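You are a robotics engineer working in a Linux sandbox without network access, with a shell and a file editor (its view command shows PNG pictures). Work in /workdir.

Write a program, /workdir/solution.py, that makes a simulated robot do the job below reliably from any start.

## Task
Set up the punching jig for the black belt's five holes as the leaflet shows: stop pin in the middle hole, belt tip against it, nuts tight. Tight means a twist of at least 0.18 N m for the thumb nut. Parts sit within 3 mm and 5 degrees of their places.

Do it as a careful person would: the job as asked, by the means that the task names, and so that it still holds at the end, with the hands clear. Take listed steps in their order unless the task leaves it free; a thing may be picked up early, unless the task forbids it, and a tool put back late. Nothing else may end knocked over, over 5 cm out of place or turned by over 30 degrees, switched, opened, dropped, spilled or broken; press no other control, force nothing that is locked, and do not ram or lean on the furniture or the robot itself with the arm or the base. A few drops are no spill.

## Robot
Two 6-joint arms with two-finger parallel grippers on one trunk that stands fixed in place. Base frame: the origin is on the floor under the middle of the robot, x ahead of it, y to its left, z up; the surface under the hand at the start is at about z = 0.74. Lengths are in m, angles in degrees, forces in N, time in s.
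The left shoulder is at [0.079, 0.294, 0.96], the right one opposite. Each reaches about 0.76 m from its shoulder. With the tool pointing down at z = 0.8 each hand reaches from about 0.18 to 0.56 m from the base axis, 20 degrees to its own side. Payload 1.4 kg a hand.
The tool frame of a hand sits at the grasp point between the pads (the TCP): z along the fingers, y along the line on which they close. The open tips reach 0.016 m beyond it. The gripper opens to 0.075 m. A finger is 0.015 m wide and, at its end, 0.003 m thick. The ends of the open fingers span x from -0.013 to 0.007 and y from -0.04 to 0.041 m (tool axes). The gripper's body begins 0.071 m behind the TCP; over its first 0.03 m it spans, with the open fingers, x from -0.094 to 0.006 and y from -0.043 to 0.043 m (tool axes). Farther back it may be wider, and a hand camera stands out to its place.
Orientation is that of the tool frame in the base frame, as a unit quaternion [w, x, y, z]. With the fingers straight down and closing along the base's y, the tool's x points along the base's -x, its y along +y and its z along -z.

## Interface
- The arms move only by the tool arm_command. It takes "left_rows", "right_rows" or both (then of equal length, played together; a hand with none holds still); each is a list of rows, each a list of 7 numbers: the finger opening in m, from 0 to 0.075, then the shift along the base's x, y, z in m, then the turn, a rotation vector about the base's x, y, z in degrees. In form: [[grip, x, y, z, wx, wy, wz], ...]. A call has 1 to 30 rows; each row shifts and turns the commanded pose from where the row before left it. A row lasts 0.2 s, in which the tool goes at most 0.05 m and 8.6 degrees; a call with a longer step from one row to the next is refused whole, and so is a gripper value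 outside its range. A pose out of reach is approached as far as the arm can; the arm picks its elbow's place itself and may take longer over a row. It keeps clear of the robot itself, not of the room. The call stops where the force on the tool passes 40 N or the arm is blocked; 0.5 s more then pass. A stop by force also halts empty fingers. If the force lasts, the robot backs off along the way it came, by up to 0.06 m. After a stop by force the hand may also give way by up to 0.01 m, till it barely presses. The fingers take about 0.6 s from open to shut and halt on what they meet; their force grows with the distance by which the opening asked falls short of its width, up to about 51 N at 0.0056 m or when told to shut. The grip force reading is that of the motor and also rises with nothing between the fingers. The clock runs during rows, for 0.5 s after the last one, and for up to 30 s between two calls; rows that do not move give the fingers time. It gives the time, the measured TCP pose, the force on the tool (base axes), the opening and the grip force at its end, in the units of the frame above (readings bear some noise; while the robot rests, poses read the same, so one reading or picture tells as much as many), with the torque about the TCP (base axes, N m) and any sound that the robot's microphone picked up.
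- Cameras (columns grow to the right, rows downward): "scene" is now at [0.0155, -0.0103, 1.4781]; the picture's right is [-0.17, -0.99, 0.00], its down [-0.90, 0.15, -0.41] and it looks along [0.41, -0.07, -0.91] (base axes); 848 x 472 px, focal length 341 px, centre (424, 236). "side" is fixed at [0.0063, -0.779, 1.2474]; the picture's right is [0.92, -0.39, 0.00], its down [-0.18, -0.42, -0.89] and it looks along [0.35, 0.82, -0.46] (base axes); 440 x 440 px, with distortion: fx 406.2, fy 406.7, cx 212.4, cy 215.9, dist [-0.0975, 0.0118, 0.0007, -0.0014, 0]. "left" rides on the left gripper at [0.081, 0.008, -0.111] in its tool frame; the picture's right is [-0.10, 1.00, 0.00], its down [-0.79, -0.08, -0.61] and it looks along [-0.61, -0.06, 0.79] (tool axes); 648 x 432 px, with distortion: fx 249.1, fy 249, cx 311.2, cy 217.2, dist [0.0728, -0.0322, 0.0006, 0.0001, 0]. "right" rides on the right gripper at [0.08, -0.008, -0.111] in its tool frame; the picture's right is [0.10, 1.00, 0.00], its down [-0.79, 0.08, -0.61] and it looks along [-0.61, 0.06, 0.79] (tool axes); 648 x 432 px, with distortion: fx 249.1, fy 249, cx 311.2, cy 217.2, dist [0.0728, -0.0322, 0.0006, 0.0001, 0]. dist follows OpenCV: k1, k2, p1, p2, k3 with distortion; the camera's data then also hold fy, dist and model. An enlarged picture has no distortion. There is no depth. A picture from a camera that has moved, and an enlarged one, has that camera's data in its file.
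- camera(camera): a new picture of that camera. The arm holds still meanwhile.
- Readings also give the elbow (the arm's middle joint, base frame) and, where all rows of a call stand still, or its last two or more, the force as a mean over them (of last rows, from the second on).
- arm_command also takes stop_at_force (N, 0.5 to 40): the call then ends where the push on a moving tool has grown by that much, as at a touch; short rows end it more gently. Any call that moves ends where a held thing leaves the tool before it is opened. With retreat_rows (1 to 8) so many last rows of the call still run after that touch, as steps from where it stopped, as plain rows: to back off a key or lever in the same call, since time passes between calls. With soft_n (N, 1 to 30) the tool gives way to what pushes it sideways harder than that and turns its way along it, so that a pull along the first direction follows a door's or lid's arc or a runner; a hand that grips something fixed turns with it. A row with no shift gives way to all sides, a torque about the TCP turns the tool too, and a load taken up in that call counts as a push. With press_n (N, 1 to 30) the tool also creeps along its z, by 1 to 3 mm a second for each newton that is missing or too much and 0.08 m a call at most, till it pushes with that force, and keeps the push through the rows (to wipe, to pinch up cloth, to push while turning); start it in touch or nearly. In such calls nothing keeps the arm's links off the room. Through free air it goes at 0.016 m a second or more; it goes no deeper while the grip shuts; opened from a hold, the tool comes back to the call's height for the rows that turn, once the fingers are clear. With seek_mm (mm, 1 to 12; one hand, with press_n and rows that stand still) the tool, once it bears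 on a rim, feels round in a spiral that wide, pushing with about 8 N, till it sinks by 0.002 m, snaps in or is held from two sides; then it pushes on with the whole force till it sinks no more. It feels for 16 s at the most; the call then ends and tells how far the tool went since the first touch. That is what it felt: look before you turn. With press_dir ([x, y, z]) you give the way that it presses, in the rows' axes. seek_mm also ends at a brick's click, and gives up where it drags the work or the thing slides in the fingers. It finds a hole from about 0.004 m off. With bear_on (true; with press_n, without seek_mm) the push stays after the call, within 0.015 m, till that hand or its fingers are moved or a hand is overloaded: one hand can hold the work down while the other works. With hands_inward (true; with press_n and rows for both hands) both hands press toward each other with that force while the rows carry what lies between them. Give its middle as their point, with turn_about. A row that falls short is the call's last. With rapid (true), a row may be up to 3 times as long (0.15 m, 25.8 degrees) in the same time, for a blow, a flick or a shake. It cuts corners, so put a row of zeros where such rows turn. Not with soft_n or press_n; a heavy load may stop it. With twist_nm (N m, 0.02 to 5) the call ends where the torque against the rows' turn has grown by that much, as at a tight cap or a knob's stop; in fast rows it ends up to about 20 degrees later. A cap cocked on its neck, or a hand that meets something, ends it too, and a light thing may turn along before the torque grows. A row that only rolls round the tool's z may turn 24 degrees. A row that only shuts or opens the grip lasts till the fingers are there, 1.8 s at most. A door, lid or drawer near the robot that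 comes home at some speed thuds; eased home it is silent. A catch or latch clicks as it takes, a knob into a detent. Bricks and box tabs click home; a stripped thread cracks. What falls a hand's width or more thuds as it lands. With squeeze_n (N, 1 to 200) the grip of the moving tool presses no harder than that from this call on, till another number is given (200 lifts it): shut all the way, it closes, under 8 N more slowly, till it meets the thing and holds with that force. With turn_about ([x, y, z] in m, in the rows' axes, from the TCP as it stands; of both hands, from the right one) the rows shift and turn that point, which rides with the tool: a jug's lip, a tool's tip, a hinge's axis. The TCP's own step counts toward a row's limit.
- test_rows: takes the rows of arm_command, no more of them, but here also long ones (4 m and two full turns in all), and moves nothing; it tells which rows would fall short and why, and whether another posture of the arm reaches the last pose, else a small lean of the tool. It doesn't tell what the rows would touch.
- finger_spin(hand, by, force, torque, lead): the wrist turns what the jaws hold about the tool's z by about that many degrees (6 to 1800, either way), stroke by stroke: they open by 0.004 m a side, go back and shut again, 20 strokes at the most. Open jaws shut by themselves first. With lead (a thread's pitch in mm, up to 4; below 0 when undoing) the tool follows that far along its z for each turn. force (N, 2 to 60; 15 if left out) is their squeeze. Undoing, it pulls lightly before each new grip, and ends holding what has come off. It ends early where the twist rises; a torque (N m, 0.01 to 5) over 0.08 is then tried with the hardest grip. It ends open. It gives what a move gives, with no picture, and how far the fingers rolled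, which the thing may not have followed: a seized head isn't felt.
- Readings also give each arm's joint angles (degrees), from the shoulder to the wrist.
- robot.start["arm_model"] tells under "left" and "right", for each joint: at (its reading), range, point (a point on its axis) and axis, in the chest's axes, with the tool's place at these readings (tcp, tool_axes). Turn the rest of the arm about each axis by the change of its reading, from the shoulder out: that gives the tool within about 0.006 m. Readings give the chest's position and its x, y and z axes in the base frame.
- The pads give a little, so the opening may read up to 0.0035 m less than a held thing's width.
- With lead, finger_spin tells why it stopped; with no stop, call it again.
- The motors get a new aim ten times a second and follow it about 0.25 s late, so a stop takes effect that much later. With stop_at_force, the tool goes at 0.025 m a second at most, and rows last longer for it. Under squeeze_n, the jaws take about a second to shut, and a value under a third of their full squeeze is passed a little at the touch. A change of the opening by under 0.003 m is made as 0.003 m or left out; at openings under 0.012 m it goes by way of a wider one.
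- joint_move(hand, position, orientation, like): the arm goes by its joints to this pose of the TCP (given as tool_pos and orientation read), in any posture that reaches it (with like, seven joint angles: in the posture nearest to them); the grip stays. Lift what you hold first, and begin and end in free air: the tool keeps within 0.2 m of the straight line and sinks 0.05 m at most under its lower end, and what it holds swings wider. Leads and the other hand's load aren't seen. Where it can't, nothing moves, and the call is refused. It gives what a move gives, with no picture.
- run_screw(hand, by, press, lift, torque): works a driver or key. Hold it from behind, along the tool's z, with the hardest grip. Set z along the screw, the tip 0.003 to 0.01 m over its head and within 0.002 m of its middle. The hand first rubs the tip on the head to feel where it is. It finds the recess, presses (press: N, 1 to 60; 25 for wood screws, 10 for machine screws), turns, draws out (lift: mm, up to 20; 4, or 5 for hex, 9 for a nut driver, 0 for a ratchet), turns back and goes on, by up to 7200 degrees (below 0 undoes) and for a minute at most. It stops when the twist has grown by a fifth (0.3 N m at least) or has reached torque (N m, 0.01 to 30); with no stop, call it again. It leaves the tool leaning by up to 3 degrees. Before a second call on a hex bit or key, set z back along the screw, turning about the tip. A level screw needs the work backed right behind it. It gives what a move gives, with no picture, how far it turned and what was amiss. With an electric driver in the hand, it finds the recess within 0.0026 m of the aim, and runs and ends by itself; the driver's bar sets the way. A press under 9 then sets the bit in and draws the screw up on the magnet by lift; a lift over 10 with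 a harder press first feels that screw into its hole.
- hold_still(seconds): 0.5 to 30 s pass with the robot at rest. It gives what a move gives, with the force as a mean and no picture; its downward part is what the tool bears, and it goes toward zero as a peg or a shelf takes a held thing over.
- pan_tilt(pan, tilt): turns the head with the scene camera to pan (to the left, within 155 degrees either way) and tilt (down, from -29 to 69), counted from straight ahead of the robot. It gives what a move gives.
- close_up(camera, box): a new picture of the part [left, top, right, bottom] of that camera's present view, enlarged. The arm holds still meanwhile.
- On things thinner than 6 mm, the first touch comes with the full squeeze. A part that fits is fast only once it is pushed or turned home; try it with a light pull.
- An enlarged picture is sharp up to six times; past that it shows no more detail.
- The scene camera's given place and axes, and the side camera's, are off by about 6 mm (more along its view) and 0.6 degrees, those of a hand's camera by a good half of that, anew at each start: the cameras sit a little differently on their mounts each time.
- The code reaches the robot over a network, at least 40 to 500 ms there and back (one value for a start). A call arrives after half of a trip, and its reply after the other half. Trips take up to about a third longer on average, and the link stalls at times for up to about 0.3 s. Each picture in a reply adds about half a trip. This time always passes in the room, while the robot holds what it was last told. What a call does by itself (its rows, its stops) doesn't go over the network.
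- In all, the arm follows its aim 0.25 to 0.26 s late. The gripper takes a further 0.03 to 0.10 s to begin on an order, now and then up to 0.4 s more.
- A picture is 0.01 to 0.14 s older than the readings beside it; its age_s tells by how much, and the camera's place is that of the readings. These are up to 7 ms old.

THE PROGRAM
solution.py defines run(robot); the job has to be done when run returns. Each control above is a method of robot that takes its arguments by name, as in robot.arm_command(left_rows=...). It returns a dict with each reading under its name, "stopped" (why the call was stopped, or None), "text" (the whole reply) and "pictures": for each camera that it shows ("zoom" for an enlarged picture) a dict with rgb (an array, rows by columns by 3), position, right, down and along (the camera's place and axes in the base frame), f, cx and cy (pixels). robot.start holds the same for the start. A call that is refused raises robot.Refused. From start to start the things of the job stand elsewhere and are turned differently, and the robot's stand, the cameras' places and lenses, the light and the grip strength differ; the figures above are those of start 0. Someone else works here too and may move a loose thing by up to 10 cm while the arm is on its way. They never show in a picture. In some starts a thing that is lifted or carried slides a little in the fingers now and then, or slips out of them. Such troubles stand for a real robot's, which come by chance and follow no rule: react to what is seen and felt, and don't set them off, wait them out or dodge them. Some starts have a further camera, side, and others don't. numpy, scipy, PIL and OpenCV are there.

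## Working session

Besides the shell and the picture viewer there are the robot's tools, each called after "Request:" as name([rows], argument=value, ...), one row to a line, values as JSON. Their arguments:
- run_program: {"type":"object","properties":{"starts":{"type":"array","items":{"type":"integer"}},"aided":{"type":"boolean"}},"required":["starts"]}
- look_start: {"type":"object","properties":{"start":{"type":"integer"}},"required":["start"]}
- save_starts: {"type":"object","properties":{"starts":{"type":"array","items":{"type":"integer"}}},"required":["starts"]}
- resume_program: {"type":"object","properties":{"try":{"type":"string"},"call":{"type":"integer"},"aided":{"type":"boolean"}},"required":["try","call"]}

Start 0 reads:
clock: 0.0
left_tool_pos: [0.3408, 0.1979, 0.9805]
left_orientation: [-0.001, 0.002, 1.0, -0.004]
left_ft_force: [-1.1, 0.4, 0.3]
left_torque: [-0.01, -0.01, -0.01]
left_grip_width: 0.075
left_gripper_force: 0.0
left_joint angles: [17.3, 14.9, 0.0, 87.5, 77.5, 89.5, 17.0]
left_elbow: [0.1439, 0.2741, 1.215]
right_tool_pos: [0.2656, -0.0664, 1.0187]
right_orientation: [0.002, -0.001, 1.0, 0.001]
right_ft_force: [-0.4, 0.6, -0.5]
right_torque: [-0.01, 0.0, 0.02]
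right_grip_width: 0.075
right_gripper_force: 0.1
right_joint angles: [43.1, 16.1, 0.0, 77.3, 86.5, 90.1, 43.0]
right_elbow: [0.128, -0.2359, 1.214]
chest position: [0.0, -0.0, 0.9599]
chest axes: [[1.0, 0.0, 0.0], [0.0, 1.0, 0.0], [0.0, 0.0, 1.0]]
head pan, tilt: [-9.5, 65.6]
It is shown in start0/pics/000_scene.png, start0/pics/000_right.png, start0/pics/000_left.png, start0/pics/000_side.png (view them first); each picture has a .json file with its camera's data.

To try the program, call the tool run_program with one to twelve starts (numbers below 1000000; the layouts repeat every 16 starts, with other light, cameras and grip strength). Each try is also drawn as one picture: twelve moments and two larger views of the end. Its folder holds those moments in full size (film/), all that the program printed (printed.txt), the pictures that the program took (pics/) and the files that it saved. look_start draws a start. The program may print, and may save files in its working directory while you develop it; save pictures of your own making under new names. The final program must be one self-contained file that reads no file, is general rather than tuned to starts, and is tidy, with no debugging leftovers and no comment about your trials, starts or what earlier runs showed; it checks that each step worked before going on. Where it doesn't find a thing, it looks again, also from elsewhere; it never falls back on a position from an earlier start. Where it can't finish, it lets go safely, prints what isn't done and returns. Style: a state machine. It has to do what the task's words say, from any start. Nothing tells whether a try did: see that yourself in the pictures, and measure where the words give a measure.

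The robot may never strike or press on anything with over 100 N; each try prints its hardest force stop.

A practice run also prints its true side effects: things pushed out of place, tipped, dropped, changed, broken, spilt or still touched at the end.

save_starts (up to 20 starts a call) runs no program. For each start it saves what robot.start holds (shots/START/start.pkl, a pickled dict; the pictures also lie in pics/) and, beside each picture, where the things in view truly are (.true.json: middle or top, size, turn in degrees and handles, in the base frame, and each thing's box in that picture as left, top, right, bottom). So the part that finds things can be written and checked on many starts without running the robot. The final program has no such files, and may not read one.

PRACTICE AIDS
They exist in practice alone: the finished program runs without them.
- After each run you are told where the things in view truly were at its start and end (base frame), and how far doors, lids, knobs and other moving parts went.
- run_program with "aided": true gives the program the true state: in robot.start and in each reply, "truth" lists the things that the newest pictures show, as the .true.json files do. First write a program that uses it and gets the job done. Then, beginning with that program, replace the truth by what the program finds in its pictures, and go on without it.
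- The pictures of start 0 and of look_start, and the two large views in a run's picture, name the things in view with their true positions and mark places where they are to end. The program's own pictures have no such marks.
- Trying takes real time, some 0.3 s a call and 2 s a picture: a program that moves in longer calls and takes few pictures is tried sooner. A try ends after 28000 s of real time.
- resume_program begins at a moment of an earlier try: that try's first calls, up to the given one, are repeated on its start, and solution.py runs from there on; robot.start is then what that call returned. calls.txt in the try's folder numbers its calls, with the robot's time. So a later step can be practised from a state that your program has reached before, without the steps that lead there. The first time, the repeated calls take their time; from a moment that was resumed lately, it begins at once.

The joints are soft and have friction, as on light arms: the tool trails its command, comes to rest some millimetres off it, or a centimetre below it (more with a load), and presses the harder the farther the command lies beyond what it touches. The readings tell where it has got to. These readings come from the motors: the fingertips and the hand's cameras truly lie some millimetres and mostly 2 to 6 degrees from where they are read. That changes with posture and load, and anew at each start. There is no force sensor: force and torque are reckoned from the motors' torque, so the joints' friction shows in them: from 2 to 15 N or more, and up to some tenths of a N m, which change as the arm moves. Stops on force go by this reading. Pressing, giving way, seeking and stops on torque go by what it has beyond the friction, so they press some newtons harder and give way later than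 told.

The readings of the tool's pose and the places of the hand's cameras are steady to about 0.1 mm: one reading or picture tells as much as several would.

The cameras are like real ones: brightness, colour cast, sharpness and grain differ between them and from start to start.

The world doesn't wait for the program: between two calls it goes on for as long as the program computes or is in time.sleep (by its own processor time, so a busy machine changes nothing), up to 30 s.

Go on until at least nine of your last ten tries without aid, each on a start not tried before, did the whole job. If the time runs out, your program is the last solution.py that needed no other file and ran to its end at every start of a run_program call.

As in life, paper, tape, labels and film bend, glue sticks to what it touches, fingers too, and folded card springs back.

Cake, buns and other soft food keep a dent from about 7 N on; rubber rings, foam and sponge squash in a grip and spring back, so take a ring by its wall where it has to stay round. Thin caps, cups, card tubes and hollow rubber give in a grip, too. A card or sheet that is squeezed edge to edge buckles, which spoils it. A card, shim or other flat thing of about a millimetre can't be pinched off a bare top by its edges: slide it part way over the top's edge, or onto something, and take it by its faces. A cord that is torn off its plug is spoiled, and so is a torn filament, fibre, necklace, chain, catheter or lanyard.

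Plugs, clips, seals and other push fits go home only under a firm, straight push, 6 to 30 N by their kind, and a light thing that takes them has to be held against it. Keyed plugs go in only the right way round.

```bash
cd /workdir; ls -laR . | head -60; cat start0/pics/*.json | head -100; nproc; free -g; python3 --version
```

```text
.:
total 16
drwxr-xr-x  4 agent agent 4096 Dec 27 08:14 .
drwxr-xr-x 22 root  root  4096 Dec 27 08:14 ..
drwxr-xr-x  2 agent agent 4096 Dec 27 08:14 pics
drwxr-xr-x  3 agent agent 4096 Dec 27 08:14 start0

./pics:
total 8
drwxr-xr-x 2 agent agent 4096 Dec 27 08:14 .
drwxr-xr-x 4 agent agent 4096 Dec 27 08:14 ..

./start0:
total 12
drwxr-xr-x 3 agent agent 4096 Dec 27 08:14 .
drwxr-xr-x 4 agent agent 4096 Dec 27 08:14 ..
drwxr-xr-x 2 agent agent 4096 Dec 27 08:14 pics

./start0/pics:
total 1656
drwxr-xr-x 2 agent agent   4096 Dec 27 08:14 .
drwxr-xr-x 3 agent agent   4096 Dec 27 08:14 ..
-rw-r--r-- 1 agent agent    275 Jan  1  1970 000_left.json
-rw-r--r-- 1 agent agent 377611 Jan  1  1970 000_left.png
-rw-r--r-- 1 agent agent    277 Jan  1  1970 000_right.json
-rw-r--r-- 1 agent agent 426873 Jan  1  1970 000_right.png
-rw-r--r-- 1 agent agent    198 Jan  1  1970 000_scene.json
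-rw-r--r-- 1 agent agent 528632 Jan  1  1970 000_scene.png
-rw-r--r-- 1 agent agent    274 Jan  1  1970 000_side.json
-rw-r--r-- 1 agent agent 324218 Jan  1  1970 000_side.png
{"position": [0.2603, 0.2075, 1.0915], "right": [0.1006, 0.9948, -0.0091], "down": [0.7865, -0.074, 0.6131], "along": [0.6093, -0.0689, -0.79], "f": 249.1, "cx": 311.2, "cy": 217.2, "fy": 249.0, "dist": [0.0728, -0.0322, 0.0006, 0.0001, 0], "model": "radial", "age_s": 0.034}{"position": [0.1842, -0.0754, 1.1299], "right": [-0.0997, 0.9951, 0.0003], "down": [0.7843, 0.0784, 0.6155], "along": [0.6124, 0.0616, -0.7881], "f": 249.1, "cx": 311.2, "cy": 217.2, "fy": 249.0, "dist": [0.0728, -0.0322, 0.0006, 0.0001, 0], "model": "radial", "age_s": 0.031}{"position": [0.0155, -0.0103, 1.4781], "right": [-0.165, -0.9863, 0.0], "down": [-0.8982, 0.1502, -0.413], "along": [0.4074, -0.0681, -0.9107], "f": 341.0, "cx": 424.0, "cy": 236.0, "age_s": 0.042}{"position": [0.0063, -0.779, 1.2474], "right": [0.921, -0.3896, 0.0], "down": [-0.179, -0.4232, -0.8882], "along": [0.3461, 0.818, -0.4595], "f": 406.2, "cx": 212.4, "cy": 215.9, "fy": 406.7, "dist": [-0.0975, 0.0118, 0.0007, -0.0014, 0], "model": "radial", "age_s": 0.058}2
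               total        used        free      shared  buff/cache   available
Mem:               3           0           3           0           0           3
Swap:              0           0           0
Python 3.13.15
```

View /workdir/start0/pics/000_scene.png

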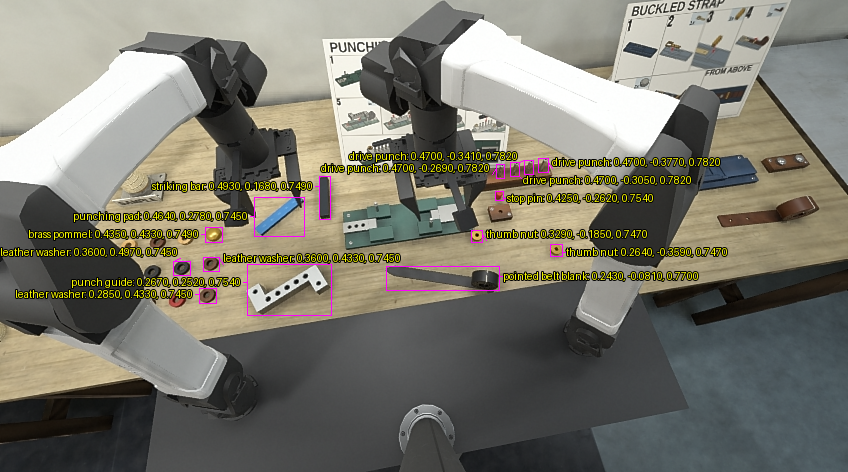

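View /workdir/start0/pics/000_right.png

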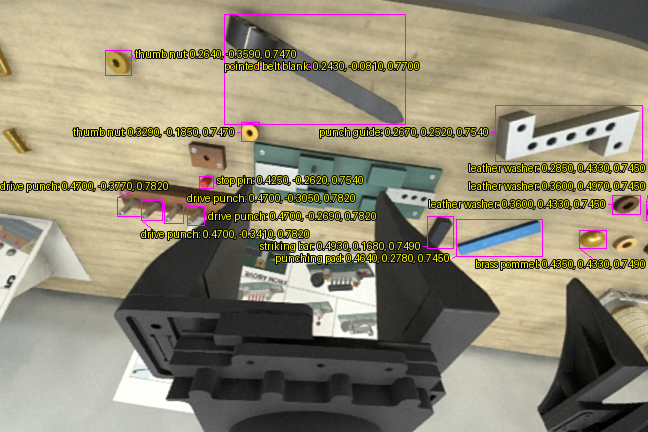

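View /workdir/start0/pics/000_left.png

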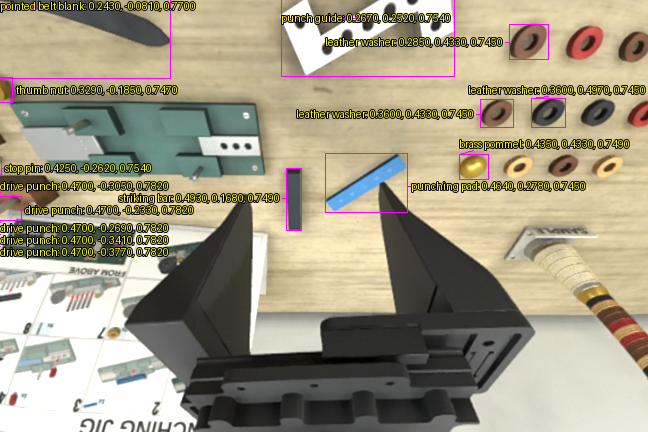

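View /workdir/start0/pics/000_side.png

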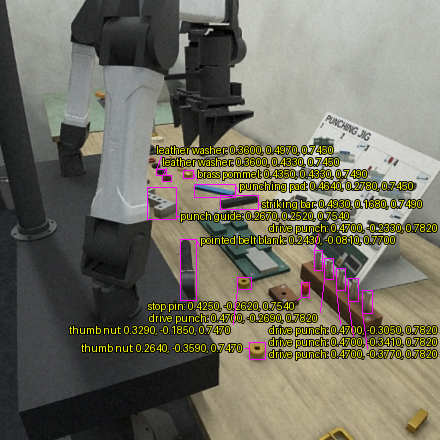

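Request:
save_starts(starts=[0,1,2,3,4,5,6,7,8,9,10,11,12,13,14,15])

```text
shots/0: start.pkl, pics/000_scene.true.json, pics/000_right.true.json, pics/000_left.true.json, pics/000_side.true.json
shots/1: start.pkl, pics/000_scene.true.json, pics/000_right.true.json, pics/000_left.true.json, pics/000_side.true.json
shots/2: start.pkl, pics/000_scene.true.json, pics/000_right.true.json, pics/000_left.true.json, pics/000_side.true.json
shots/3: start.pkl, pics/000_scene.true.json, pics/000_right.true.json, pics/000_left.true.json, pics/000_side.true.json
shots/4: start.pkl, pics/000_scene.true.json, pics/000_right.true.json, pics/000_left.true.json, pics/000_side.true.json
shots/5: start.pkl, pics/000_scene.true.json, pics/000_right.true.json, pics/000_left.true.json, pics/000_side.true.json
shots/6: start.pkl, pics/000_scene.true.json, pics/000_right.true.json, pics/000_left.true.json, pics/000_side.true.json
shots/7: start.pkl, pics/000_scene.true.json, pics/000_right.true.json, pics/000_left.true.json, pics/000_side.true.json
shots/8: start.pkl, pics/000_scene.true.json, pics/000_right.true.json, pics/000_left.true.json, pics/000_side.true.json
shots/9: start.pkl, pics/000_scene.true.json, pics/000_right.true.json, pics/000_left.true.json, pics/000_side.true.json
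shots/10: start.pkl, pics/000_scene.true.json, pics/000_right.true.json, pics/000_left.true.json, pics/000_side.true.json
shots/11: start.pkl, pics/000_scene.true.json, pics/000_right.true.json, pics/000_left.true.json, pics/000_side.true.json
shots/12: start.pkl, pics/000_scene.true.json, pics/000_right.true.json, pics/000_left.true.json, pics/000_side.true.json
shots/13: start.pkl, pics/000_scene.true.json, pics/000_right.true.json, pics/000_left.true.json, pics/000_side.true.json
shots/14: start.pkl, pics/000_scene.true.json, pics/000_right.true.json, pics/000_left.true.json, pics/000_side.true.json
shots/15: start.pkl, pics/000_scene.true.json, pics/000_right.true.json, pics/000_left.true.json, pics/000_side.true.json
```

```bash
cd /workdir; ls -R shots | head -40; cat shots/0/pics/*scene*.true.json; python3 -c "
import pickle
d=pickle.load(open('shots/0/start.pkl','rb'))
for k,v in d.items():
    if k=='pictures':
        for c,p in v.items(): print(c,{a:(b if a!='rgb' else b.shape) for a,b in p.items()})
    else: print(k,v)
"; pip list 2>/dev/null
```

```text
shots:
0
1
10
11
12
13
14
15
2
3
4
5
6
7
8
9

shots/0:
pics
start.pkl

shots/0/pics:
000_left.json
000_left.png
000_left.true.json
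000_right.json
000_right.png
000_right.true.json
000_scene.json
000_scene.png
000_scene.true.json
000_side.json
000_side.png
000_side.true.json

shots/1:
pics
start.pkl

{"time_s": 0.0, "things": [{"name": "punching pad", "centre": [0.464, 0.278, 0.745], "size": [0.13, 0.025, 0.01], "yaw": 129.0, "tilt": 0, "foot_top_z": [0.74, 0.75], "box": [254, 197, 304, 236]}, {"name": "stop pin", "centre": [0.425, -0.262, 0.754], "size": [0.016, 0.016, 0.028], "yaw": 14.0, "tilt": 0, "foot_top_z": [0.74, 0.768], "box": [495, 191, 503, 200]}, {"name": "pointed belt blank", "centre": [0.243, -0.081, 0.77], "size": [0.252, 0.025, 0.06], "yaw": -108.0, "tilt": 0, "foot_top_z": [0.74, 0.8], "box": [386, 266, 499, 290]}, {"name": "punch guide", "centre": [0.267, 0.252, 0.754], "size": [0.15, 0.088, 0.028], "yaw": -64.0, "tilt": 0, "foot_top_z": [0.74, 0.768], "box": [247, 264, 331, 315]}, {"name": "drive punch", "centre": [0.47, -0.233, 0.782], "size": [0.01, 0.01, 0.072], "yaw": -90.0, "tilt": 0, "foot_top_z": [0.746, 0.818]}, {"name": "drive punch", "centre": [0.47, -0.269, 0.782], "size": [0.01, 0.01, 0.072], "yaw": -90.0, "tilt": 0, "foot_top_z": [0.746, 0.818], "box": [496, 164, 504, 178]}, {"name": "drive punch", "centre": [0.47, -0.305, 0.782], "size": [0.01, 0.01, 0.072], "yaw": -90.0, "tilt": 0, "foot_top_z": [0.746, 0.818], "box": [510, 162, 519, 176]}, {"name": "drive punch", "centre": [0.47, -0.341, 0.782], "size": [0.01, 0.01, 0.072], "yaw": -90.0, "tilt": 0, "foot_top_z": [0.746, 0.818], "box": [524, 160, 533, 174]}, {"name": "drive punch", "centre": [0.47, -0.377, 0.782], "size": [0.01, 0.01, 0.072], "yaw": -90.0, "tilt": 0, "foot_top_z": [0.746, 0.818], "box": [538, 158, 548, 172]}, {"name": "striking bar", "centre": [0.493, 0.168, 0.749], "size": [0.112, 0.022, 0.018], "yaw":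 179.0, "tilt": 0, "foot_top_z": [0.74, 0.758], "box": [319, 176, 330, 219]}, {"name": "thumb nut", "centre": [0.329, -0.185, 0.747], "size": [0.026, 0.026, 0.014], "yaw": -115.0, "tilt": 0, "foot_top_z": [0.74, 0.754], "box": [471, 230, 482, 242]}, {"name": "thumb nut", "centre": [0.264, -0.359, 0.747], "size": [0.026, 0.026, 0.014], "yaw": -118.0, "tilt": 0, "foot_top_z": [0.74, 0.754], "box": [550, 244, 562, 256]}, {"name": "leather washer", "centre": [0.36, 0.433, 0.745], "size": [0.032, 0.032, 0.01], "yaw": -90.0, "tilt": 0, "foot_top_z": [0.74, 0.749], "box": [203, 257, 219, 271]}, {"name": "leather washer", "centre": [0.285, 0.433, 0.745], "size": [0.032, 0.032, 0.01], "yaw": -90.0, "tilt": 0, "foot_top_z": [0.74, 0.749], "box": [199, 288, 216, 303]}, {"name": "brass pommel", "centre": [0.435, 0.433, 0.749], "size": [0.034, 0.034, 0.018], "yaw": -90.0, "tilt": 0, "foot_top_z": [0.74, 0.758], "box": [205, 227, 222, 242]}, {"name": "leather washer", "centre": [0.36, 0.497, 0.745], "size": [0.032, 0.032, 0.01], "yaw": -90.0, "tilt": 0, "foot_top_z": [0.74, 0.749], "box": [173, 261, 190, 275]}]}stopped None
text clock: 0.0
left_tool_pos: [0.3408, 0.1979, 0.9805]
left_orientation: [-0.001, 0.002, 1.0, -0.004]
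left_ft_force: [-1.1, 0.4, 0.3]
left_torque: [-0.01, -0.01, -0.01]
left_grip_width: 0.075
left_gripper_force: 0.0
left_joint angles: [17.3, 14.9, 0.0, 87.5, 77.5, 89.5, 17.0]
left_elbow: [0.1439, 0.2741, 1.215]
right_tool_pos: [0.2656, -0.0664, 1.0187]
right_orientation: [0.002, -0.001, 1.0, 0.001]
right_ft_force: [-0.4, 0.6, -0.5]
right_torque: [-0.01, 0.0, 0.02]
right_grip_width: 0.075
right_gripper_force: 0.1
right_joint angles: [43.1, 16.1, 0.0, 77.3, 86.5, 90.1, 43.0]
right_elbow: [0.128, -0.2359, 1.214]
chest position: [0.0, -0.0, 0.9599]
chest axes: [[1.0, 0.0, 0.0], [0.0, 1.0, 0.0], [0.0, 0.0, 1.0]]
head pan, tilt: [-9.5, 65.6]
clock 0.0
left_tool_pos [0.3408, 0.1979, 0.9805]
left_orientation [-0.001, 0.002, 1.0, -0.004]
left_ft_force [-1.1, 0.4, 0.3]
left_torque [-0.01, -0.01, -0.01]
left_grip_width 0.075
left_gripper_force 0.0
left_joint angles [17.3, 14.9, 0.0, 87.5, 77.5, 89.5, 17.0]
left_elbow [0.1439, 0.2741, 1.215]
right_tool_pos [0.2656, -0.0664, 1.0187]
right_orientation [0.002, -0.001, 1.0, 0.001]
right_ft_force [-0.4, 0.6, -0.5]
right_torque [-0.01, 0.0, 0.02]
right_grip_width 0.075
right_gripper_force 0.1
right_joint angles [43.1, 16.1, 0.0, 77.3, 86.5, 90.1, 43.0]
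right_elbow [0.128, -0.2359, 1.214]
chest position [0.0, -0.0, 0.9599]
chest axes [[1.0, 0.0, 0.0], [0.0, 1.0, 0.0], [0.0, 0.0, 1.0]]
head pan, tilt [-9.5, 65.6]
scene {'position': array([ 0.0155, -0.0103,  1.4781]), 'right': array([-0.165 , -0.9863,  0.    ]), 'down': array([-0.8982,  0.1502, -0.413 ]), 'along': array([ 0.4074, -0.0681, -0.9107]), 'f': 341.0, 'cx': 424.0, 'cy': 236.0, 'age_s': 0.042, 'rgb': (472, 848, 3)}
right {'position': array([ 0.1842, -0.0754,  1.1299]), 'right': array([-9.970e-02,  9.951e-01,  3.000e-04]), 'down': array([0.7843, 0.0784, 0.6155]), 'along': array([ 0.6124,  0.0616, -0.7881]), 'f': 249.1, 'cx': 311.2, 'cy': 217.2, 'fy': 249.0, 'dist': array([ 0.0728, -0.0322,  0.0006,  0.0001,  0.    ]), 'model': 'radial', 'age_s': 0.031, 'rgb': (432, 648, 3)}
left {'position': array([0.2603, 0.2075, 1.0915]), 'right': array([ 0.1006,  0.9948, -0.0091]), 'down': array([ 0.7865, -0.074 ,  0.6131]), 'along': array([ 0.6093, -0.0689, -0.79  ]), 'f': 249.1, 'cx': 311.2, 'cy': 217.2, 'fy': 249.0, 'dist': array([ 0.0728, -0.0322,  0.0006,  0.0001,  0.    ]), 'model': 'radial', 'age_s': 0.034, 'rgb': (432, 648, 3)}
side {'position': array([ 0.0063, -0.779 ,  1.2474]), 'right': array([ 0.921 , -0.3896,  0.    ]), 'down': array([-0.179 , -0.4232, -0.8882]), 'along': array([ 0.3461,  0.818 , -0.4595]), 'f': 406.2, 'cx': 212.4, 'cy': 215.9, 'fy': 406.7, 'dist': array([-0.0975,  0.0118,  0.0007, -0.0014,  0.    ]), 'model': 'radial', 'age_s': 0.058, 'rgb': (440, 440, 3)}
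arm_model {'left': {'at': [17.25, 14.89, 0.0, 87.55, 77.47, 89.5, 17.04], 'range': [[-148.0, 173.0], [-88.0, 118.0], [0.0, 0.0], [2.0, 175.0], [-88.0, 88.0], [2.0, 178.0], [-118.0, 118.0]], 'point': [[0.06, 0.3, -0.0409], [0.0791, 0.294, 0.0], [0.0791, 0.294, 0.0], [0.1439, 0.2739, 0.2551], [0.3847, 0.1991, 0.2609], [0.4226, 0.1874, 0.187], [0.3848, 0.1988, 0.1516]], 'axis': [[0.0, 0.0, -1.0], [0.2966, 0.955, 0.0], [0.0, 0.0, 0.0], [0.2966, 0.955, 0.0], [0.2966, 0.955, 0.0], [0.955, -0.2966, 0.0015], [0.0011, 0.0088, 1.0]], 'slides': [False, False, False, False, False, False, False], 'tcp': [0.3407, 0.1978, 0.0207], 'tool_axes': [[-1.0, 0.0037, 0.0011], [0.0037, 1.0, -0.0088], [-0.0011, -0.0088, -1.0]]}, 'right': {'at': [43.11, 16.08, 0.0, 77.27, 86.48, 90.07, 43.0], 'range': [[-148.0, 173.0], [-88.0, 118.0], [0.0, 0.0], [2.0, 175.0], [-88.0, 88.0], [2.0, 178.0], [-118.0, 118.0]], 'point': [[0.06, -0.3, -0.0409], [0.0746, -0.2863, 0.0], [0.0746, -0.2863, 0.0], [0.128, -0.2363, 0.2537], [0.3091, -0.0668, 0.2992], [0.3381, -0.0397, 0.2253], [0.3094, -0.0666, 0.1899]], 'axis': [[0.0, 0.0, 1.0], [-0.6834, 0.73, 0.0], [0.0, 0.0, 0.0], [-0.6834, 0.73, 0.0], [-0.6834, 0.73, 0.0], [-0.73, -0.6834, -0.0028], [0.0029, 0.001, -1.0]], 'slides': [False, False, False, False, False, False, False], 'tcp': [0.2657, -0.0666, 0.0588], 'tool_axes': [[-1.0, -0.0019, -0.0029], [-0.0019, 1.0, 0.001], [0.0029, 0.001, -1.0]]}}
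```

```bash
cd /workdir; python3 -c "
import pickle,json,numpy as np
from PIL import Image
ims=[]
for s in range(16):
    d=pickle.load(open(f'shots/{s}/start.pkl','rb'))
    ims.append(d['pictures']['scene']['rgb'])
    print('---',s,list(d['pictures']),d['left_tool_pos'],d['right_tool_pos'],d['head pan, tilt'],d['chest position'],d['pictures']['scene']['position'],d['pictures']['scene']['f'],d['pictures']['left']['f'],d['pictures']['left']['rgb'].shape,d['pictures']['scene']['rgb'].shape)
    seen={}
    import glob
    for f in glob.glob(f'shots/{s}/pics/*.true.json'):
        for t in json.load(open(f))['things']:
            seen[(t['name'],tuple(t['centre']))]=t
    for k,t in sorted(seen.items()):
        if t['name'] in('leather washer',):continue
        print('   ',t['name'],t['centre'],t['size'],t['yaw'],t['tilt'])
for g in range(4):
    a=ims[g*4:g*4+4]
    Image.fromarray(np.vstack([np.hstack(a[:2]),np.hstack(a[2:])])).save(f'/tmp/m{g}.png')
"; python3 -m pip list 2>/dev/null; python3 -c "import cv2,scipy,numpy;print(cv2.__version__,scipy.__version__,numpy.__version__)"; which gcc g++ cc; python3 -c "import matplotlib; import torch"
```

```text
--- 0 ['scene', 'right', 'left', 'side'] [0.3408, 0.1979, 0.9805] [0.2656, -0.0664, 1.0187] [-9.5, 65.6] [0.0, -0.0, 0.9599] [ 0.0155 -0.0103  1.4781] 341.0 249.1 (432, 648, 3) (472, 848, 3)
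    brass pommel [0.435, 0.433, 0.749] [0.034, 0.034, 0.018] -90.0 0
    drive punch [0.47, -0.377, 0.782] [0.01, 0.01, 0.072] -90.0 0
    drive punch [0.47, -0.341, 0.782] [0.01, 0.01, 0.072] -90.0 0
    drive punch [0.47, -0.305, 0.782] [0.01, 0.01, 0.072] -90.0 0
    drive punch [0.47, -0.269, 0.782] [0.01, 0.01, 0.072] -90.0 0
    drive punch [0.47, -0.233, 0.782] [0.01, 0.01, 0.072] -90.0 0
    pointed belt blank [0.243, -0.081, 0.77] [0.252, 0.025, 0.06] -108.0 0
    punch guide [0.267, 0.252, 0.754] [0.15, 0.088, 0.028] -64.0 0
    punching pad [0.464, 0.278, 0.745] [0.13, 0.025, 0.01] 129.0 0
    stop pin [0.425, -0.262, 0.754] [0.016, 0.016, 0.028] 14.0 0
    striking bar [0.493, 0.168, 0.749] [0.112, 0.022, 0.018] 179.0 0
    thumb nut [0.264, -0.359, 0.747] [0.026, 0.026, 0.014] -118.0 0
    thumb nut [0.329, -0.185, 0.747] [0.026, 0.026, 0.014] -115.0 0
--- 1 ['scene', 'right', 'left', 'side'] [0.2899, 0.1662, 0.9804] [0.2878, -0.418, 0.9796] [4.7, 62.0] [-0.0, -0.0, 0.9601] [0.0209 0.0055 1.4821] 331.4 249.1 (432, 648, 3) (472, 848, 3)
    belt keeper [0.455, -0.57, 0.747] [0.012, 0.039, 0.015] -75.0 0
    brass buckle [0.337, -0.598, 0.744] [0.136, 0.046, 0.009] -84.0 0
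4.12.0 1.16.1 2.3.5Traceback (most recent call last):
  File "<string>", line 16, in <module>
    print('   ',t['name'],t['centre'],t['size'],t['yaw'],t['tilt'])
                                      ~^^^^^^^^
KeyError: 'size'
which: no gcc in (/usr/local/sbin:/usr/local/bin:/usr/sbin:/usr/bin:/sbin:/bin)
which: no g++ in (/usr/local/sbin:/usr/local/bin:/usr/sbin:/usr/bin:/sbin:/bin)
which: no cc in (/usr/local/sbin:/usr/local/bin:/usr/sbin:/usr/bin:/sbin:/bin)
Traceback (most recent call last):
  File "<string>", line 1, in <module>
    import matplotlib; import torch
    ^^^^^^^^^^^^^^^^^
ModuleNotFoundError: No module named 'matplotlib'
```

```bash
cd /workdir; cat > /tmp/a.py <<'E'
import pickle,json,numpy as np,glob
from PIL import Image
ims=[]
names=set()
for s in range(16):
    d=pickle.load(open(f'shots/{s}/start.pkl','rb'))
    ims.append(d['pictures']['scene']['rgb'])
    print('---',s,list(d['pictures']),d['left_tool_pos'],d['right_tool_pos'],d['head pan, tilt'],d['chest position'],d['pictures']['scene']['position'],d['pictures']['scene']['f'],d['pictures']['left']['f'],d['pictures']['left']['rgb'].shape,d['pictures']['scene']['rgb'].shape)
    seen={}
    for f in glob.glob(f'shots/{s}/pics/*.true.json'):
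        for t in json.load(open(f))['things']:
            seen[(t['name'],tuple(t.get('centre',())))]=t
    first=True
    for k,t in sorted(seen.items()):
        names.add(t['name'])
        if 'size' not in t: print('   ',t);continue
        if t['name']=='drive punch':
            if not first: continue
            first=False
        if t['name'] in('drive punch','pointed belt blank','punch guide','punching pad','stop pin','striking bar','thumb nut'):
            print('   ',t['name'],t['centre'],t['yaw'],t['tilt'] or '', t['size'] if 'belt' in t['name'] else '')
print(names)
for g in range(4):
    a=ims[g*4:g*4+4]
    Image.fromarray(np.vstack([np.hstack(a[:2]),np.hstack(a[2:])])).save(f'/tmp/m{g}.png')
E
python3 /tmp/a.py
```

```text
--- 0 ['scene', 'right', 'left', 'side'] [0.3408, 0.1979, 0.9805] [0.2656, -0.0664, 1.0187] [-9.5, 65.6] [0.0, -0.0, 0.9599] [ 0.0155 -0.0103  1.4781] 341.0 249.1 (432, 648, 3) (472, 848, 3)
    drive punch [0.47, -0.377, 0.782] -90.0  
    pointed belt blank [0.243, -0.081, 0.77] -108.0  [0.252, 0.025, 0.06]
    punch guide [0.267, 0.252, 0.754] -64.0  
    punching pad [0.464, 0.278, 0.745] 129.0  
    stop pin [0.425, -0.262, 0.754] 14.0  
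    striking bar [0.493, 0.168, 0.749] 179.0  
    thumb nut [0.264, -0.359, 0.747] -118.0  
    thumb nut [0.329, -0.185, 0.747] -115.0  
--- 1 ['scene', 'right', 'left', 'side'] [0.2899, 0.1662, 0.9804] [0.2878, -0.418, 0.9796] [4.7, 62.0] [-0.0, -0.0, 0.9601] [0.0209 0.0055 1.4821] 331.4 249.1 (432, 648, 3) (472, 848, 3)
    {'name': 'brass buckle prong', 'centre': [0.332, -0.554, 0.751], 'moves': 'turns', 'axis': [0.99, 0.1, 0.0], 'pivot': [0.335, -0.577, 0.747], 'now': -0.0, 'shut_open': [0.0, 75.0]}
    drive punch [0.52, -0.377, 0.782] -90.0  
    pointed belt blank [0.312, -0.048, 0.77] -71.0  [0.252, 0.025, 0.06]
    punch guide [0.291, 0.204, 0.754] 70.0  
    punching pad [0.584, 0.36, 0.745] 162.0  
    stop pin [0.381, -0.285, 0.748] 100.0 90 
    striking bar [0.508, 0.242, 0.749] 180.0  
    thumb nut [0.284, -0.227, 0.747] -111.0  
    thumb nut [0.348, -0.248, 0.747] 101.0  
--- 2 ['scene', 'right', 'left', 'side'] [0.2644, 0.0712, 0.9806] [0.2388, -0.4852, 1.0087] [-30.8, 68.8] [-0.0001, 0.0, 0.9601] [ 0.0039 -0.0297  1.4747] 284.9 249.1 (432, 648, 3) (472, 848, 3)
    {'name': 'brass buckle prong', 'centre': [0.282, -0.704, 0.751], 'moves': 'turns', 'axis': [0.99, 0.1, 0.0], 'pivot': [0.285, -0.727, 0.747], 'now': -0.0, 'shut_open': [0.0, 75.0]}
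    drive punch [0.47, -0.527, 0.782] -90.0  
    pointed belt blank [0.29, -0.119, 0.77] -85.0  [0.252, 0.025, 0.06]
    punch guide [0.256, 0.145, 0.754] 60.0  
    punching pad [0.386, 0.077, 0.745] -88.0  
    stop pin [0.412, -0.364, 0.754] 172.0  
    striking bar [0.49, 0.159, 0.749] -110.0  
    thumb nut [0.296, -0.332, 0.747] 166.0  
    thumb nut [0.315, -0.435, 0.747] 65.0  
--- 3 ['scene', 'right', 'left', 'side'] [0.3164, 0.1092, 0.9807] [0.2463, -0.4784, 0.9795] [5.1, 62.9] [0.0001, -0.0001, 0.9599] [0.0196 0.0058 1.4811] 312.2 249.1 (432, 648, 3) (472, 848, 3)
    {'name': 'brass buckle prong', 'centre': [0.332, -0.654, 0.751], 'moves': 'turns', 'axis': [0.99, 0.1, 0.0], 'pivot': [0.335, -0.677, 0.747], 'now': -0.0, 'shut_open': [0.0, 75.0]}
    drive punch [0.52, -0.477, 0.782] -90.0  
    pointed belt blank [0.297, -0.201, 0.77] -89.0  [0.252, 0.025, 0.06]
    punch guide [0.3, 0.127, 0.754] -125.0  
    punching pad [0.473, 0.151, 0.745] 93.0  
    stop pin [0.542, -0.257, 0.754] 89.0  
    striking bar [0.56, 0.059, 0.749] 61.0  
    thumb nut [0.34, -0.411, 0.747] 119.0  
    thumb nut [0.354, -0.192, 0.747] 102.0  
--- 4 ['scene', 'right', 'left', 'side'] [0.33, 0.2158, 0.9808] [0.2831, -0.429, 0.9784] [0.0, 66.0] [0.0001, 0.0002, 0.96] [ 0.0159 -0.      1.4776] 306.3 249.1 (432, 648, 3) (472, 848, 3)
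    {'name': 'brass buckle prong', 'centre': [0.282, -0.554, 0.751], 'moves': 'turns', 'axis': [0.99, 0.1, 0.0], 'pivot': [0.285, -0.577, 0.747], 'now': -0.0, 'shut_open': [0.0, 75.0]}
    drive punch [0.47, -0.377, 0.782] -90.0  
    pointed belt blank [0.254, 0.01, 0.77] -96.0  [0.252, 0.025, 0.06]
    punch guide [0.317, 0.251, 0.754] -83.0  
    punching pad [0.452, 0.325, 0.745] -168.0  
    stop pin [0.323, -0.096, 0.754] -23.0  
    striking bar [0.507, 0.087, 0.749] 71.0  
    thumb nut [0.179, -0.148, 0.747] 133.0  
    thumb nut [0.373, -0.341, 0.747] -81.0  
--- 5 ['scene', 'right', 'left', 'side'] [0.3405, 0.2008, 0.9806] [0.2783, -0.439, 0.9797] [-9.4, 63.5] [-0.0, 0.0, 0.96] [ 0.0183 -0.0107  1.4804] 366.8 249.1 (432, 648, 3) (472, 848, 3)
    {'name': 'brass buckle prong', 'centre': [0.282, -0.604, 0.751], 'moves': 'turns', 'axis': [0.99, 0.1, 0.0], 'pivot': [0.285, -0.627, 0.747], 'now': -0.0, 'shut_open': [0.0, 75.0]}
    drive punch [0.47, -0.427, 0.782] -90.0  
    pointed belt blank [0.242, -0.071, 0.77] -85.0  [0.252, 0.025, 0.06]
    punch guide [0.33, 0.174, 0.754] 5.0  
    punching pad [0.55, 0.319, 0.745] -20.0  
    stop pin [0.484, -0.214, 0.754] -52.0  
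    striking bar [0.481, 0.199, 0.749] 27.0  
    thumb nut [0.286, -0.261, 0.747] -145.0  
    thumb nut [0.403, -0.362, 0.747] -6.0  
--- 6 ['scene', 'right', 'left', 'side'] [0.3422, 0.1972, 0.9804] [0.2738, -0.4469, 0.9802] [-20.2, 56.1] [-0.0001, -0.0, 0.9601] [ 0.0237 -0.0257  1.4894] 282.9 249.1 (432, 648, 3) (472, 848, 3)
    {'name': 'brass buckle prong', 'centre': [0.282, -0.604, 0.751], 'moves': 'turns', 'axis': [0.99, 0.1, 0.0], 'pivot': [0.285, -0.627, 0.747], 'now': -0.0, 'shut_open': [0.0, 75.0]}
    drive punch [0.47, -0.427, 0.782] -90.0  
    pointed belt blank [0.252, -0.105, 0.77] 91.0  [0.252, 0.025, 0.06]
    punch guide [0.297, 0.203, 0.754] 122.0  
    punching pad [0.529, 0.256, 0.745] 159.0  
    stop pin [0.539, -0.197, 0.754] 135.0  
    striking bar [0.455, 0.143, 0.749] 135.0  
    thumb nut [0.27, -0.314, 0.747] 129.0  
    thumb nut [0.362, -0.445, 0.747] -104.0  
--- 7 ['scene', 'right', 'left', 'side'] [0.3024, 0.2535, 1.0035] [0.3009, -0.3946, 0.9804] [4.7, 63.6] [-0.0002, -0.0002, 0.9599] [0.0188 0.0053 1.4803] 340.6 249.1 (432, 648, 3) (472, 848, 3)
    {'name': 'brass buckle prong', 'centre': [0.282, -0.504, 0.751], 'moves': 'turns', 'axis': [0.99, 0.1, 0.0], 'pivot': [0.285, -0.527, 0.747], 'now': -0.0, 'shut_open': [0.0, 75.0]}
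    drive punch [0.47, -0.327, 0.782] -90.0  
    pointed belt blank [0.25, 0.007, 0.77] -95.0  [0.252, 0.025, 0.06]
    punch guide [0.259, 0.293, 0.754] -72.0  
    punching pad [0.466, 0.227, 0.745] 22.0  
    stop pin [0.377, -0.163, 0.748] -177.0 90 
    striking bar [0.52, 0.388, 0.749] 40.0  
    thumb nut [0.293, -0.182, 0.747] 180.0  
    thumb nut [0.356, -0.314, 0.747] -175.0  
--- 8 ['scene', 'right', 'left', 'side'] [0.2838, 0.1759, 1.0038] [0.2787, -0.4409, 0.9797] [0.1, 62.8] [0.0, -0.0001, 0.96] [0.0201 0.     1.4812] 368.4 249.1 (432, 648, 3) (472, 848, 3)
    {'name': 'brass buckle prong', 'centre': [0.332, -0.554, 0.751], 'moves': 'turns', 'axis': [0.99, 0.1, 0.0], 'pivot': [0.335, -0.577, 0.747], 'now': -0.0, 'shut_open': [0.0, 75.0], 'box': [-88, 177, -81, 184]}
    drive punch [0.52, -0.377, 0.782] -90.0  
    pointed belt blank [0.269, -0.053, 0.77] -112.0  [0.252, 0.025, 0.06]
    punch guide [0.388, 0.225, 0.754] -91.0  
    punching pad [0.56, 0.069, 0.745] -90.0  
    stop pin [0.418, -0.22, 0.754] 76.0  
    striking bar [0.576, 0.319, 0.749] 56.0  
    thumb nut [0.323, -0.283, 0.747] -72.0  
    thumb nut [0.393, -0.339, 0.747] -40.0  
--- 9 ['scene', 'right', 'left', 'side'] [0.2745, 0.1922, 1.0344] [0.2832, -0.4271, 0.9801] [11.6, 51.4] [0.0002, 0.0, 0.9601] [0.0316 0.016  1.4957] 291.9 249.1 (432, 648, 3) (472, 848, 3)
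    {'name': 'brass buckle prong', 'centre': [0.332, -0.554, 0.751], 'moves': 'turns', 'axis': [0.99, 0.1, 0.0], 'pivot': [0.335, -0.577, 0.747], 'now': -0.0, 'shut_open': [0.0, 75.0], 'box': [-85, 204, -75, 210]}
    drive punch [0.52, -0.377, 0.782] -90.0  
    pointed belt blank [0.318, 0.041, 0.77] -81.0  [0.252, 0.025, 0.06]
    punch guide [0.376, 0.304, 0.754] -100.0  
    punching pad [0.45, 0.155, 0.745] -3.0  
    stop pin [0.279, -0.113, 0.754] 78.0  
    striking bar [0.534, 0.256, 0.749] 61.0  
    thumb nut [0.312, -0.228, 0.747] -155.0  
    thumb nut [0.451, -0.333, 0.747] 5.0  
--- 10 ['scene', 'right', 'left', 'side'] [0.2646, 0.0669, 1.0021] [0.3357, -0.2067, 0.9805] [-3.9, 62.9] [-0.0001, -0.0001, 0.9599] [ 0.0197 -0.0045  1.481 ] 323.8 249.1 (432, 648, 3) (472, 848, 3)
    drive punch [0.47, -0.477, 0.782] -90.0  
    pointed belt blank [0.581, -0.47, 0.77] 131.0  [0.252, 0.025, 0.06]
    punch guide [0.251, -0.057, 0.754] -100.0  
    punching pad [0.456, 0.126, 0.745] -142.0  
    stop pin [0.368, -0.416, 0.754] -1.0  
    striking bar [0.484, 0.231, 0.749] -151.0  
    thumb nut [0.188, -0.232, 0.747] -122.0  
    thumb nut [0.374, -0.46, 0.747] 106.0  
--- 11 ['scene', 'right', 'left', 'side'] [0.2958, 0.1571, 0.9807] [0.2728, -0.4414, 0.9782] [-7.5, 63.5] [-0.0001, -0.0, 0.9599] [ 0.0186 -0.0085  1.4804] 370.5 249.1 (432, 648, 3) (472, 848, 3)
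    {'name': 'brass buckle prong', 'centre': [0.332, -0.554, 0.751], 'moves': 'turns', 'axis': [0.99, 0.1, 0.0], 'pivot': [0.335, -0.577, 0.747], 'now': -0.0, 'shut_open': [0.0, 75.0], 'box': [-91, 201, -88, 207]}
    drive punch [0.52, -0.377, 0.782] -90.0  
    pointed belt blank [0.332, -0.029, 0.77] -100.0  [0.252, 0.025, 0.06]
    punch guide [0.287, 0.197, 0.754] 105.0  
    punching pad [0.538, 0.075, 0.745] -102.0  
    stop pin [0.469, -0.252, 0.748] -89.0 90 
    striking bar [0.472, 0.266, 0.749] 137.0  
    thumb nut [0.245, -0.249, 0.747] 77.0  
    thumb nut [0.364, -0.252, 0.747] -56.0  
--- 12 ['scene', 'right', 'left', 'side'] [0.2712, 0.1951, 1.0277] [0.2802, -0.431, 0.9782] [-3.4, 62.6] [-0.0001, -0.0001, 0.96] [ 0.0202 -0.004   1.4814] 310.5 249.1 (432, 648, 3) (472, 848, 3)
    {'name': 'brass buckle prong', 'centre': [0.332, -0.554, 0.751], 'moves': 'turns', 'axis': [0.99, 0.1, 0.0], 'pivot': [0.335, -0.577, 0.747], 'now': -0.0, 'shut_open': [0.0, 75.0], 'box': [-86, 144, -81, 152]}
    drive punch [0.52, -0.377, 0.782] -90.0  
    pointed belt blank [0.284, 0.038, 0.77] -110.0  [0.252, 0.025, 0.06]
    punch guide [0.329, 0.298, 0.754] -85.0  
    punching pad [0.459, 0.232, 0.745] -94.0  
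    stop pin [0.331, -0.248, 0.754] -96.0  
    striking bar [0.562, 0.134, 0.749] 130.0  
    thumb nut [0.355, -0.163, 0.747] -58.0  
    thumb nut [0.459, -0.386, 0.747] -53.0  
--- 13 ['scene', 'right', 'left', 'side'] [0.3042, 0.1373, 0.9805] [0.2486, -0.4771, 1.0331] [5.6, 57.1] [-0.0, 0.0001, 0.9601] [0.0266 0.0071 1.488 ] 305.5 249.1 (432, 648, 3) (472, 848, 3)
    {'name': 'brass buckle prong', 'centre': [0.382, -0.654, 0.751], 'moves': 'turns', 'axis': [0.99, 0.1, 0.0], 'pivot': [0.385, -0.677, 0.747], 'now': -0.0, 'shut_open': [0.0, 75.0]}
    drive punch [0.57, -0.477, 0.782] -90.0  
    pointed belt blank [0.317, -0.132, 0.77] -106.0  [0.252, 0.025, 0.06]
    punch guide [0.35, 0.094, 0.754] -93.0  
    punching pad [0.526, 0.142, 0.745] -88.0  
    stop pin [0.488, -0.391, 0.754] 11.0  
    striking bar [0.578, 0.115, 0.749] -91.0  
    thumb nut [0.32, -0.433, 0.747] 164.0  
    thumb nut [0.422, -0.148, 0.747] -169.0  
--- 14 ['scene', 'right', 'left', 'side'] [0.3231, 0.2283, 0.9805] [0.3129, -0.1182, 0.9806] [4.5, 68.8] [0.0001, -0.0, 0.9601] [0.0118 0.0046 1.4747] 283.3 249.1 (432, 648, 3) (472, 848, 3)
    drive punch [0.47, -0.377, 0.782] -90.0  
    pointed belt blank [0.221, 0.007, 0.77] -74.0  [0.252, 0.025, 0.06]
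    punch guide [0.331, 0.273, 0.754] 160.0  
    punching pad [0.482, 0.05, 0.745] 101.0  
    stop pin [0.25, -0.144, 0.754] -117.0  
    striking bar [0.485, 0.293, 0.749] -34.0  
    thumb nut [0.187, -0.26, 0.747] -59.0  
    thumb nut [0.286, -0.257, 0.747] 36.0  
--- 15 ['scene', 'right', 'left', 'side'] [0.2499, 0.1092, 1.0274] [0.2668, -0.4523, 1.0275] [-7.5, 59.7] [-0.0, -0.0001, 0.9601] [ 0.0233 -0.0091  1.4848] 372.2 249.1 (432, 648, 3) (472, 848, 3)
    {'name': 'brass buckle prong', 'centre': [0.382, -0.604, 0.751], 'moves': 'turns', 'axis': [0.99, 0.1, 0.0], 'pivot': [0.385, -0.627, 0.747], 'now': -0.0, 'shut_open': [0.0, 75.0]}
    drive punch [0.57, -0.427, 0.782] -90.0  
    pointed belt blank [0.319, -0.12, 0.77] -89.0  [0.252, 0.025, 0.06]
    punch guide [0.361, 0.178, 0.754] -69.0  
    punching pad [0.603, 0.074, 0.745] -65.0  
    stop pin [0.429, -0.249, 0.754] 14.0  
    striking bar [0.61, 0.291, 0.749] 115.0  
    thumb nut [0.345, -0.346, 0.747] 47.0  
    thumb nut [0.382, -0.189, 0.747] 37.0  
{'brass pommel', 'stop pin', 'drive punch', 'brass buckle prong', 'leather washer', 'striking bar', 'thumb nut', 'brass buckle', 'belt keeper', 'punching pad', 'pointed belt blank', 'punch guide'}
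```

View /tmp/m0.png

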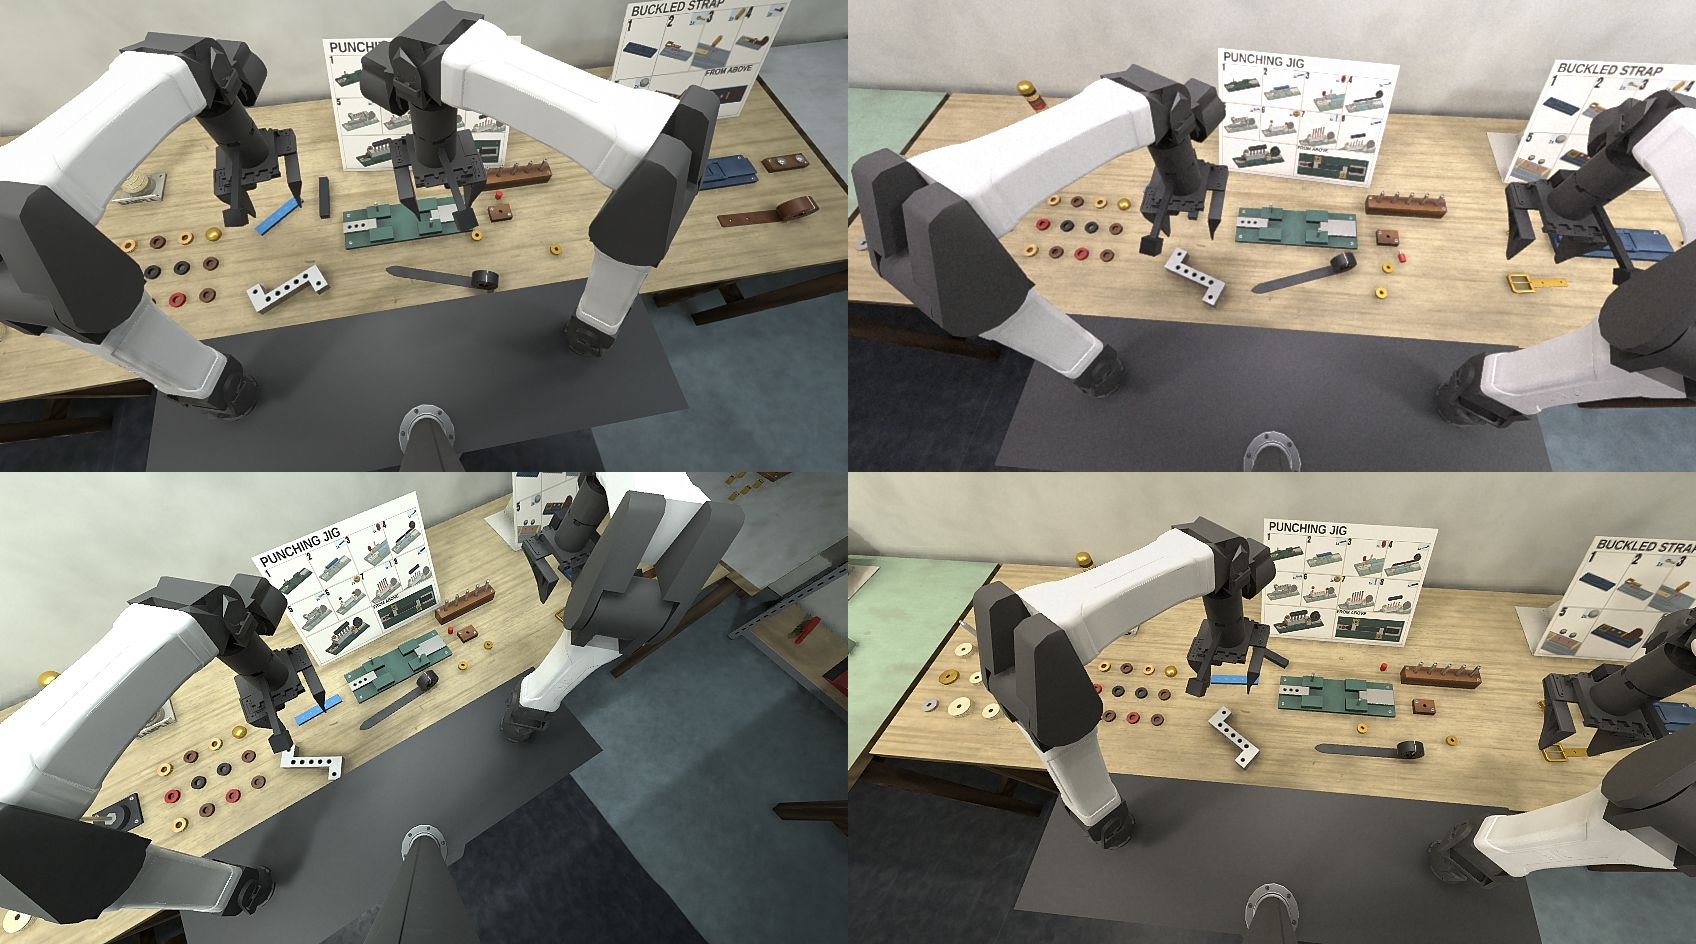

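```bash
cd /workdir; cat > solution.py <<'E'
import numpy as np
def run(robot):
    r=robot.pan_tilt(pan=-5,tilt=45)
    print(r['text'], list(r['pictures']))
    r=robot.camera(camera='scene')
    p=r['pictures']['scene']
    def px(P):
        d=np.array(P)-p['position']
        return p['cx']+p['f']*d@p['right']/(d@p['along']),p['cy']+p['f']*d@p['down']/(d@p['along'])
    u,v=px([0.66,-0.1,0.85])
    print(u,v)
    r=robot.close_up(camera='scene',box=[int(u-110),int(v-70),int(u+110),int(v+70)])
    print(r['text'],{k:(x if k!='rgb' else x.shape) for k,x in r['pictures']['zoom'].items()})
    u,v=px([0.43,-0.08,0.75])
    r=robot.close_up(camera='scene',box=[int(u-90),int(v-50),int(u+90),int(v+50)])
    print(r['text'],{k:(x if k!='rgb' else x.shape) for k,x in r['pictures']['zoom'].items()})
E
```

```text
(no output)
```

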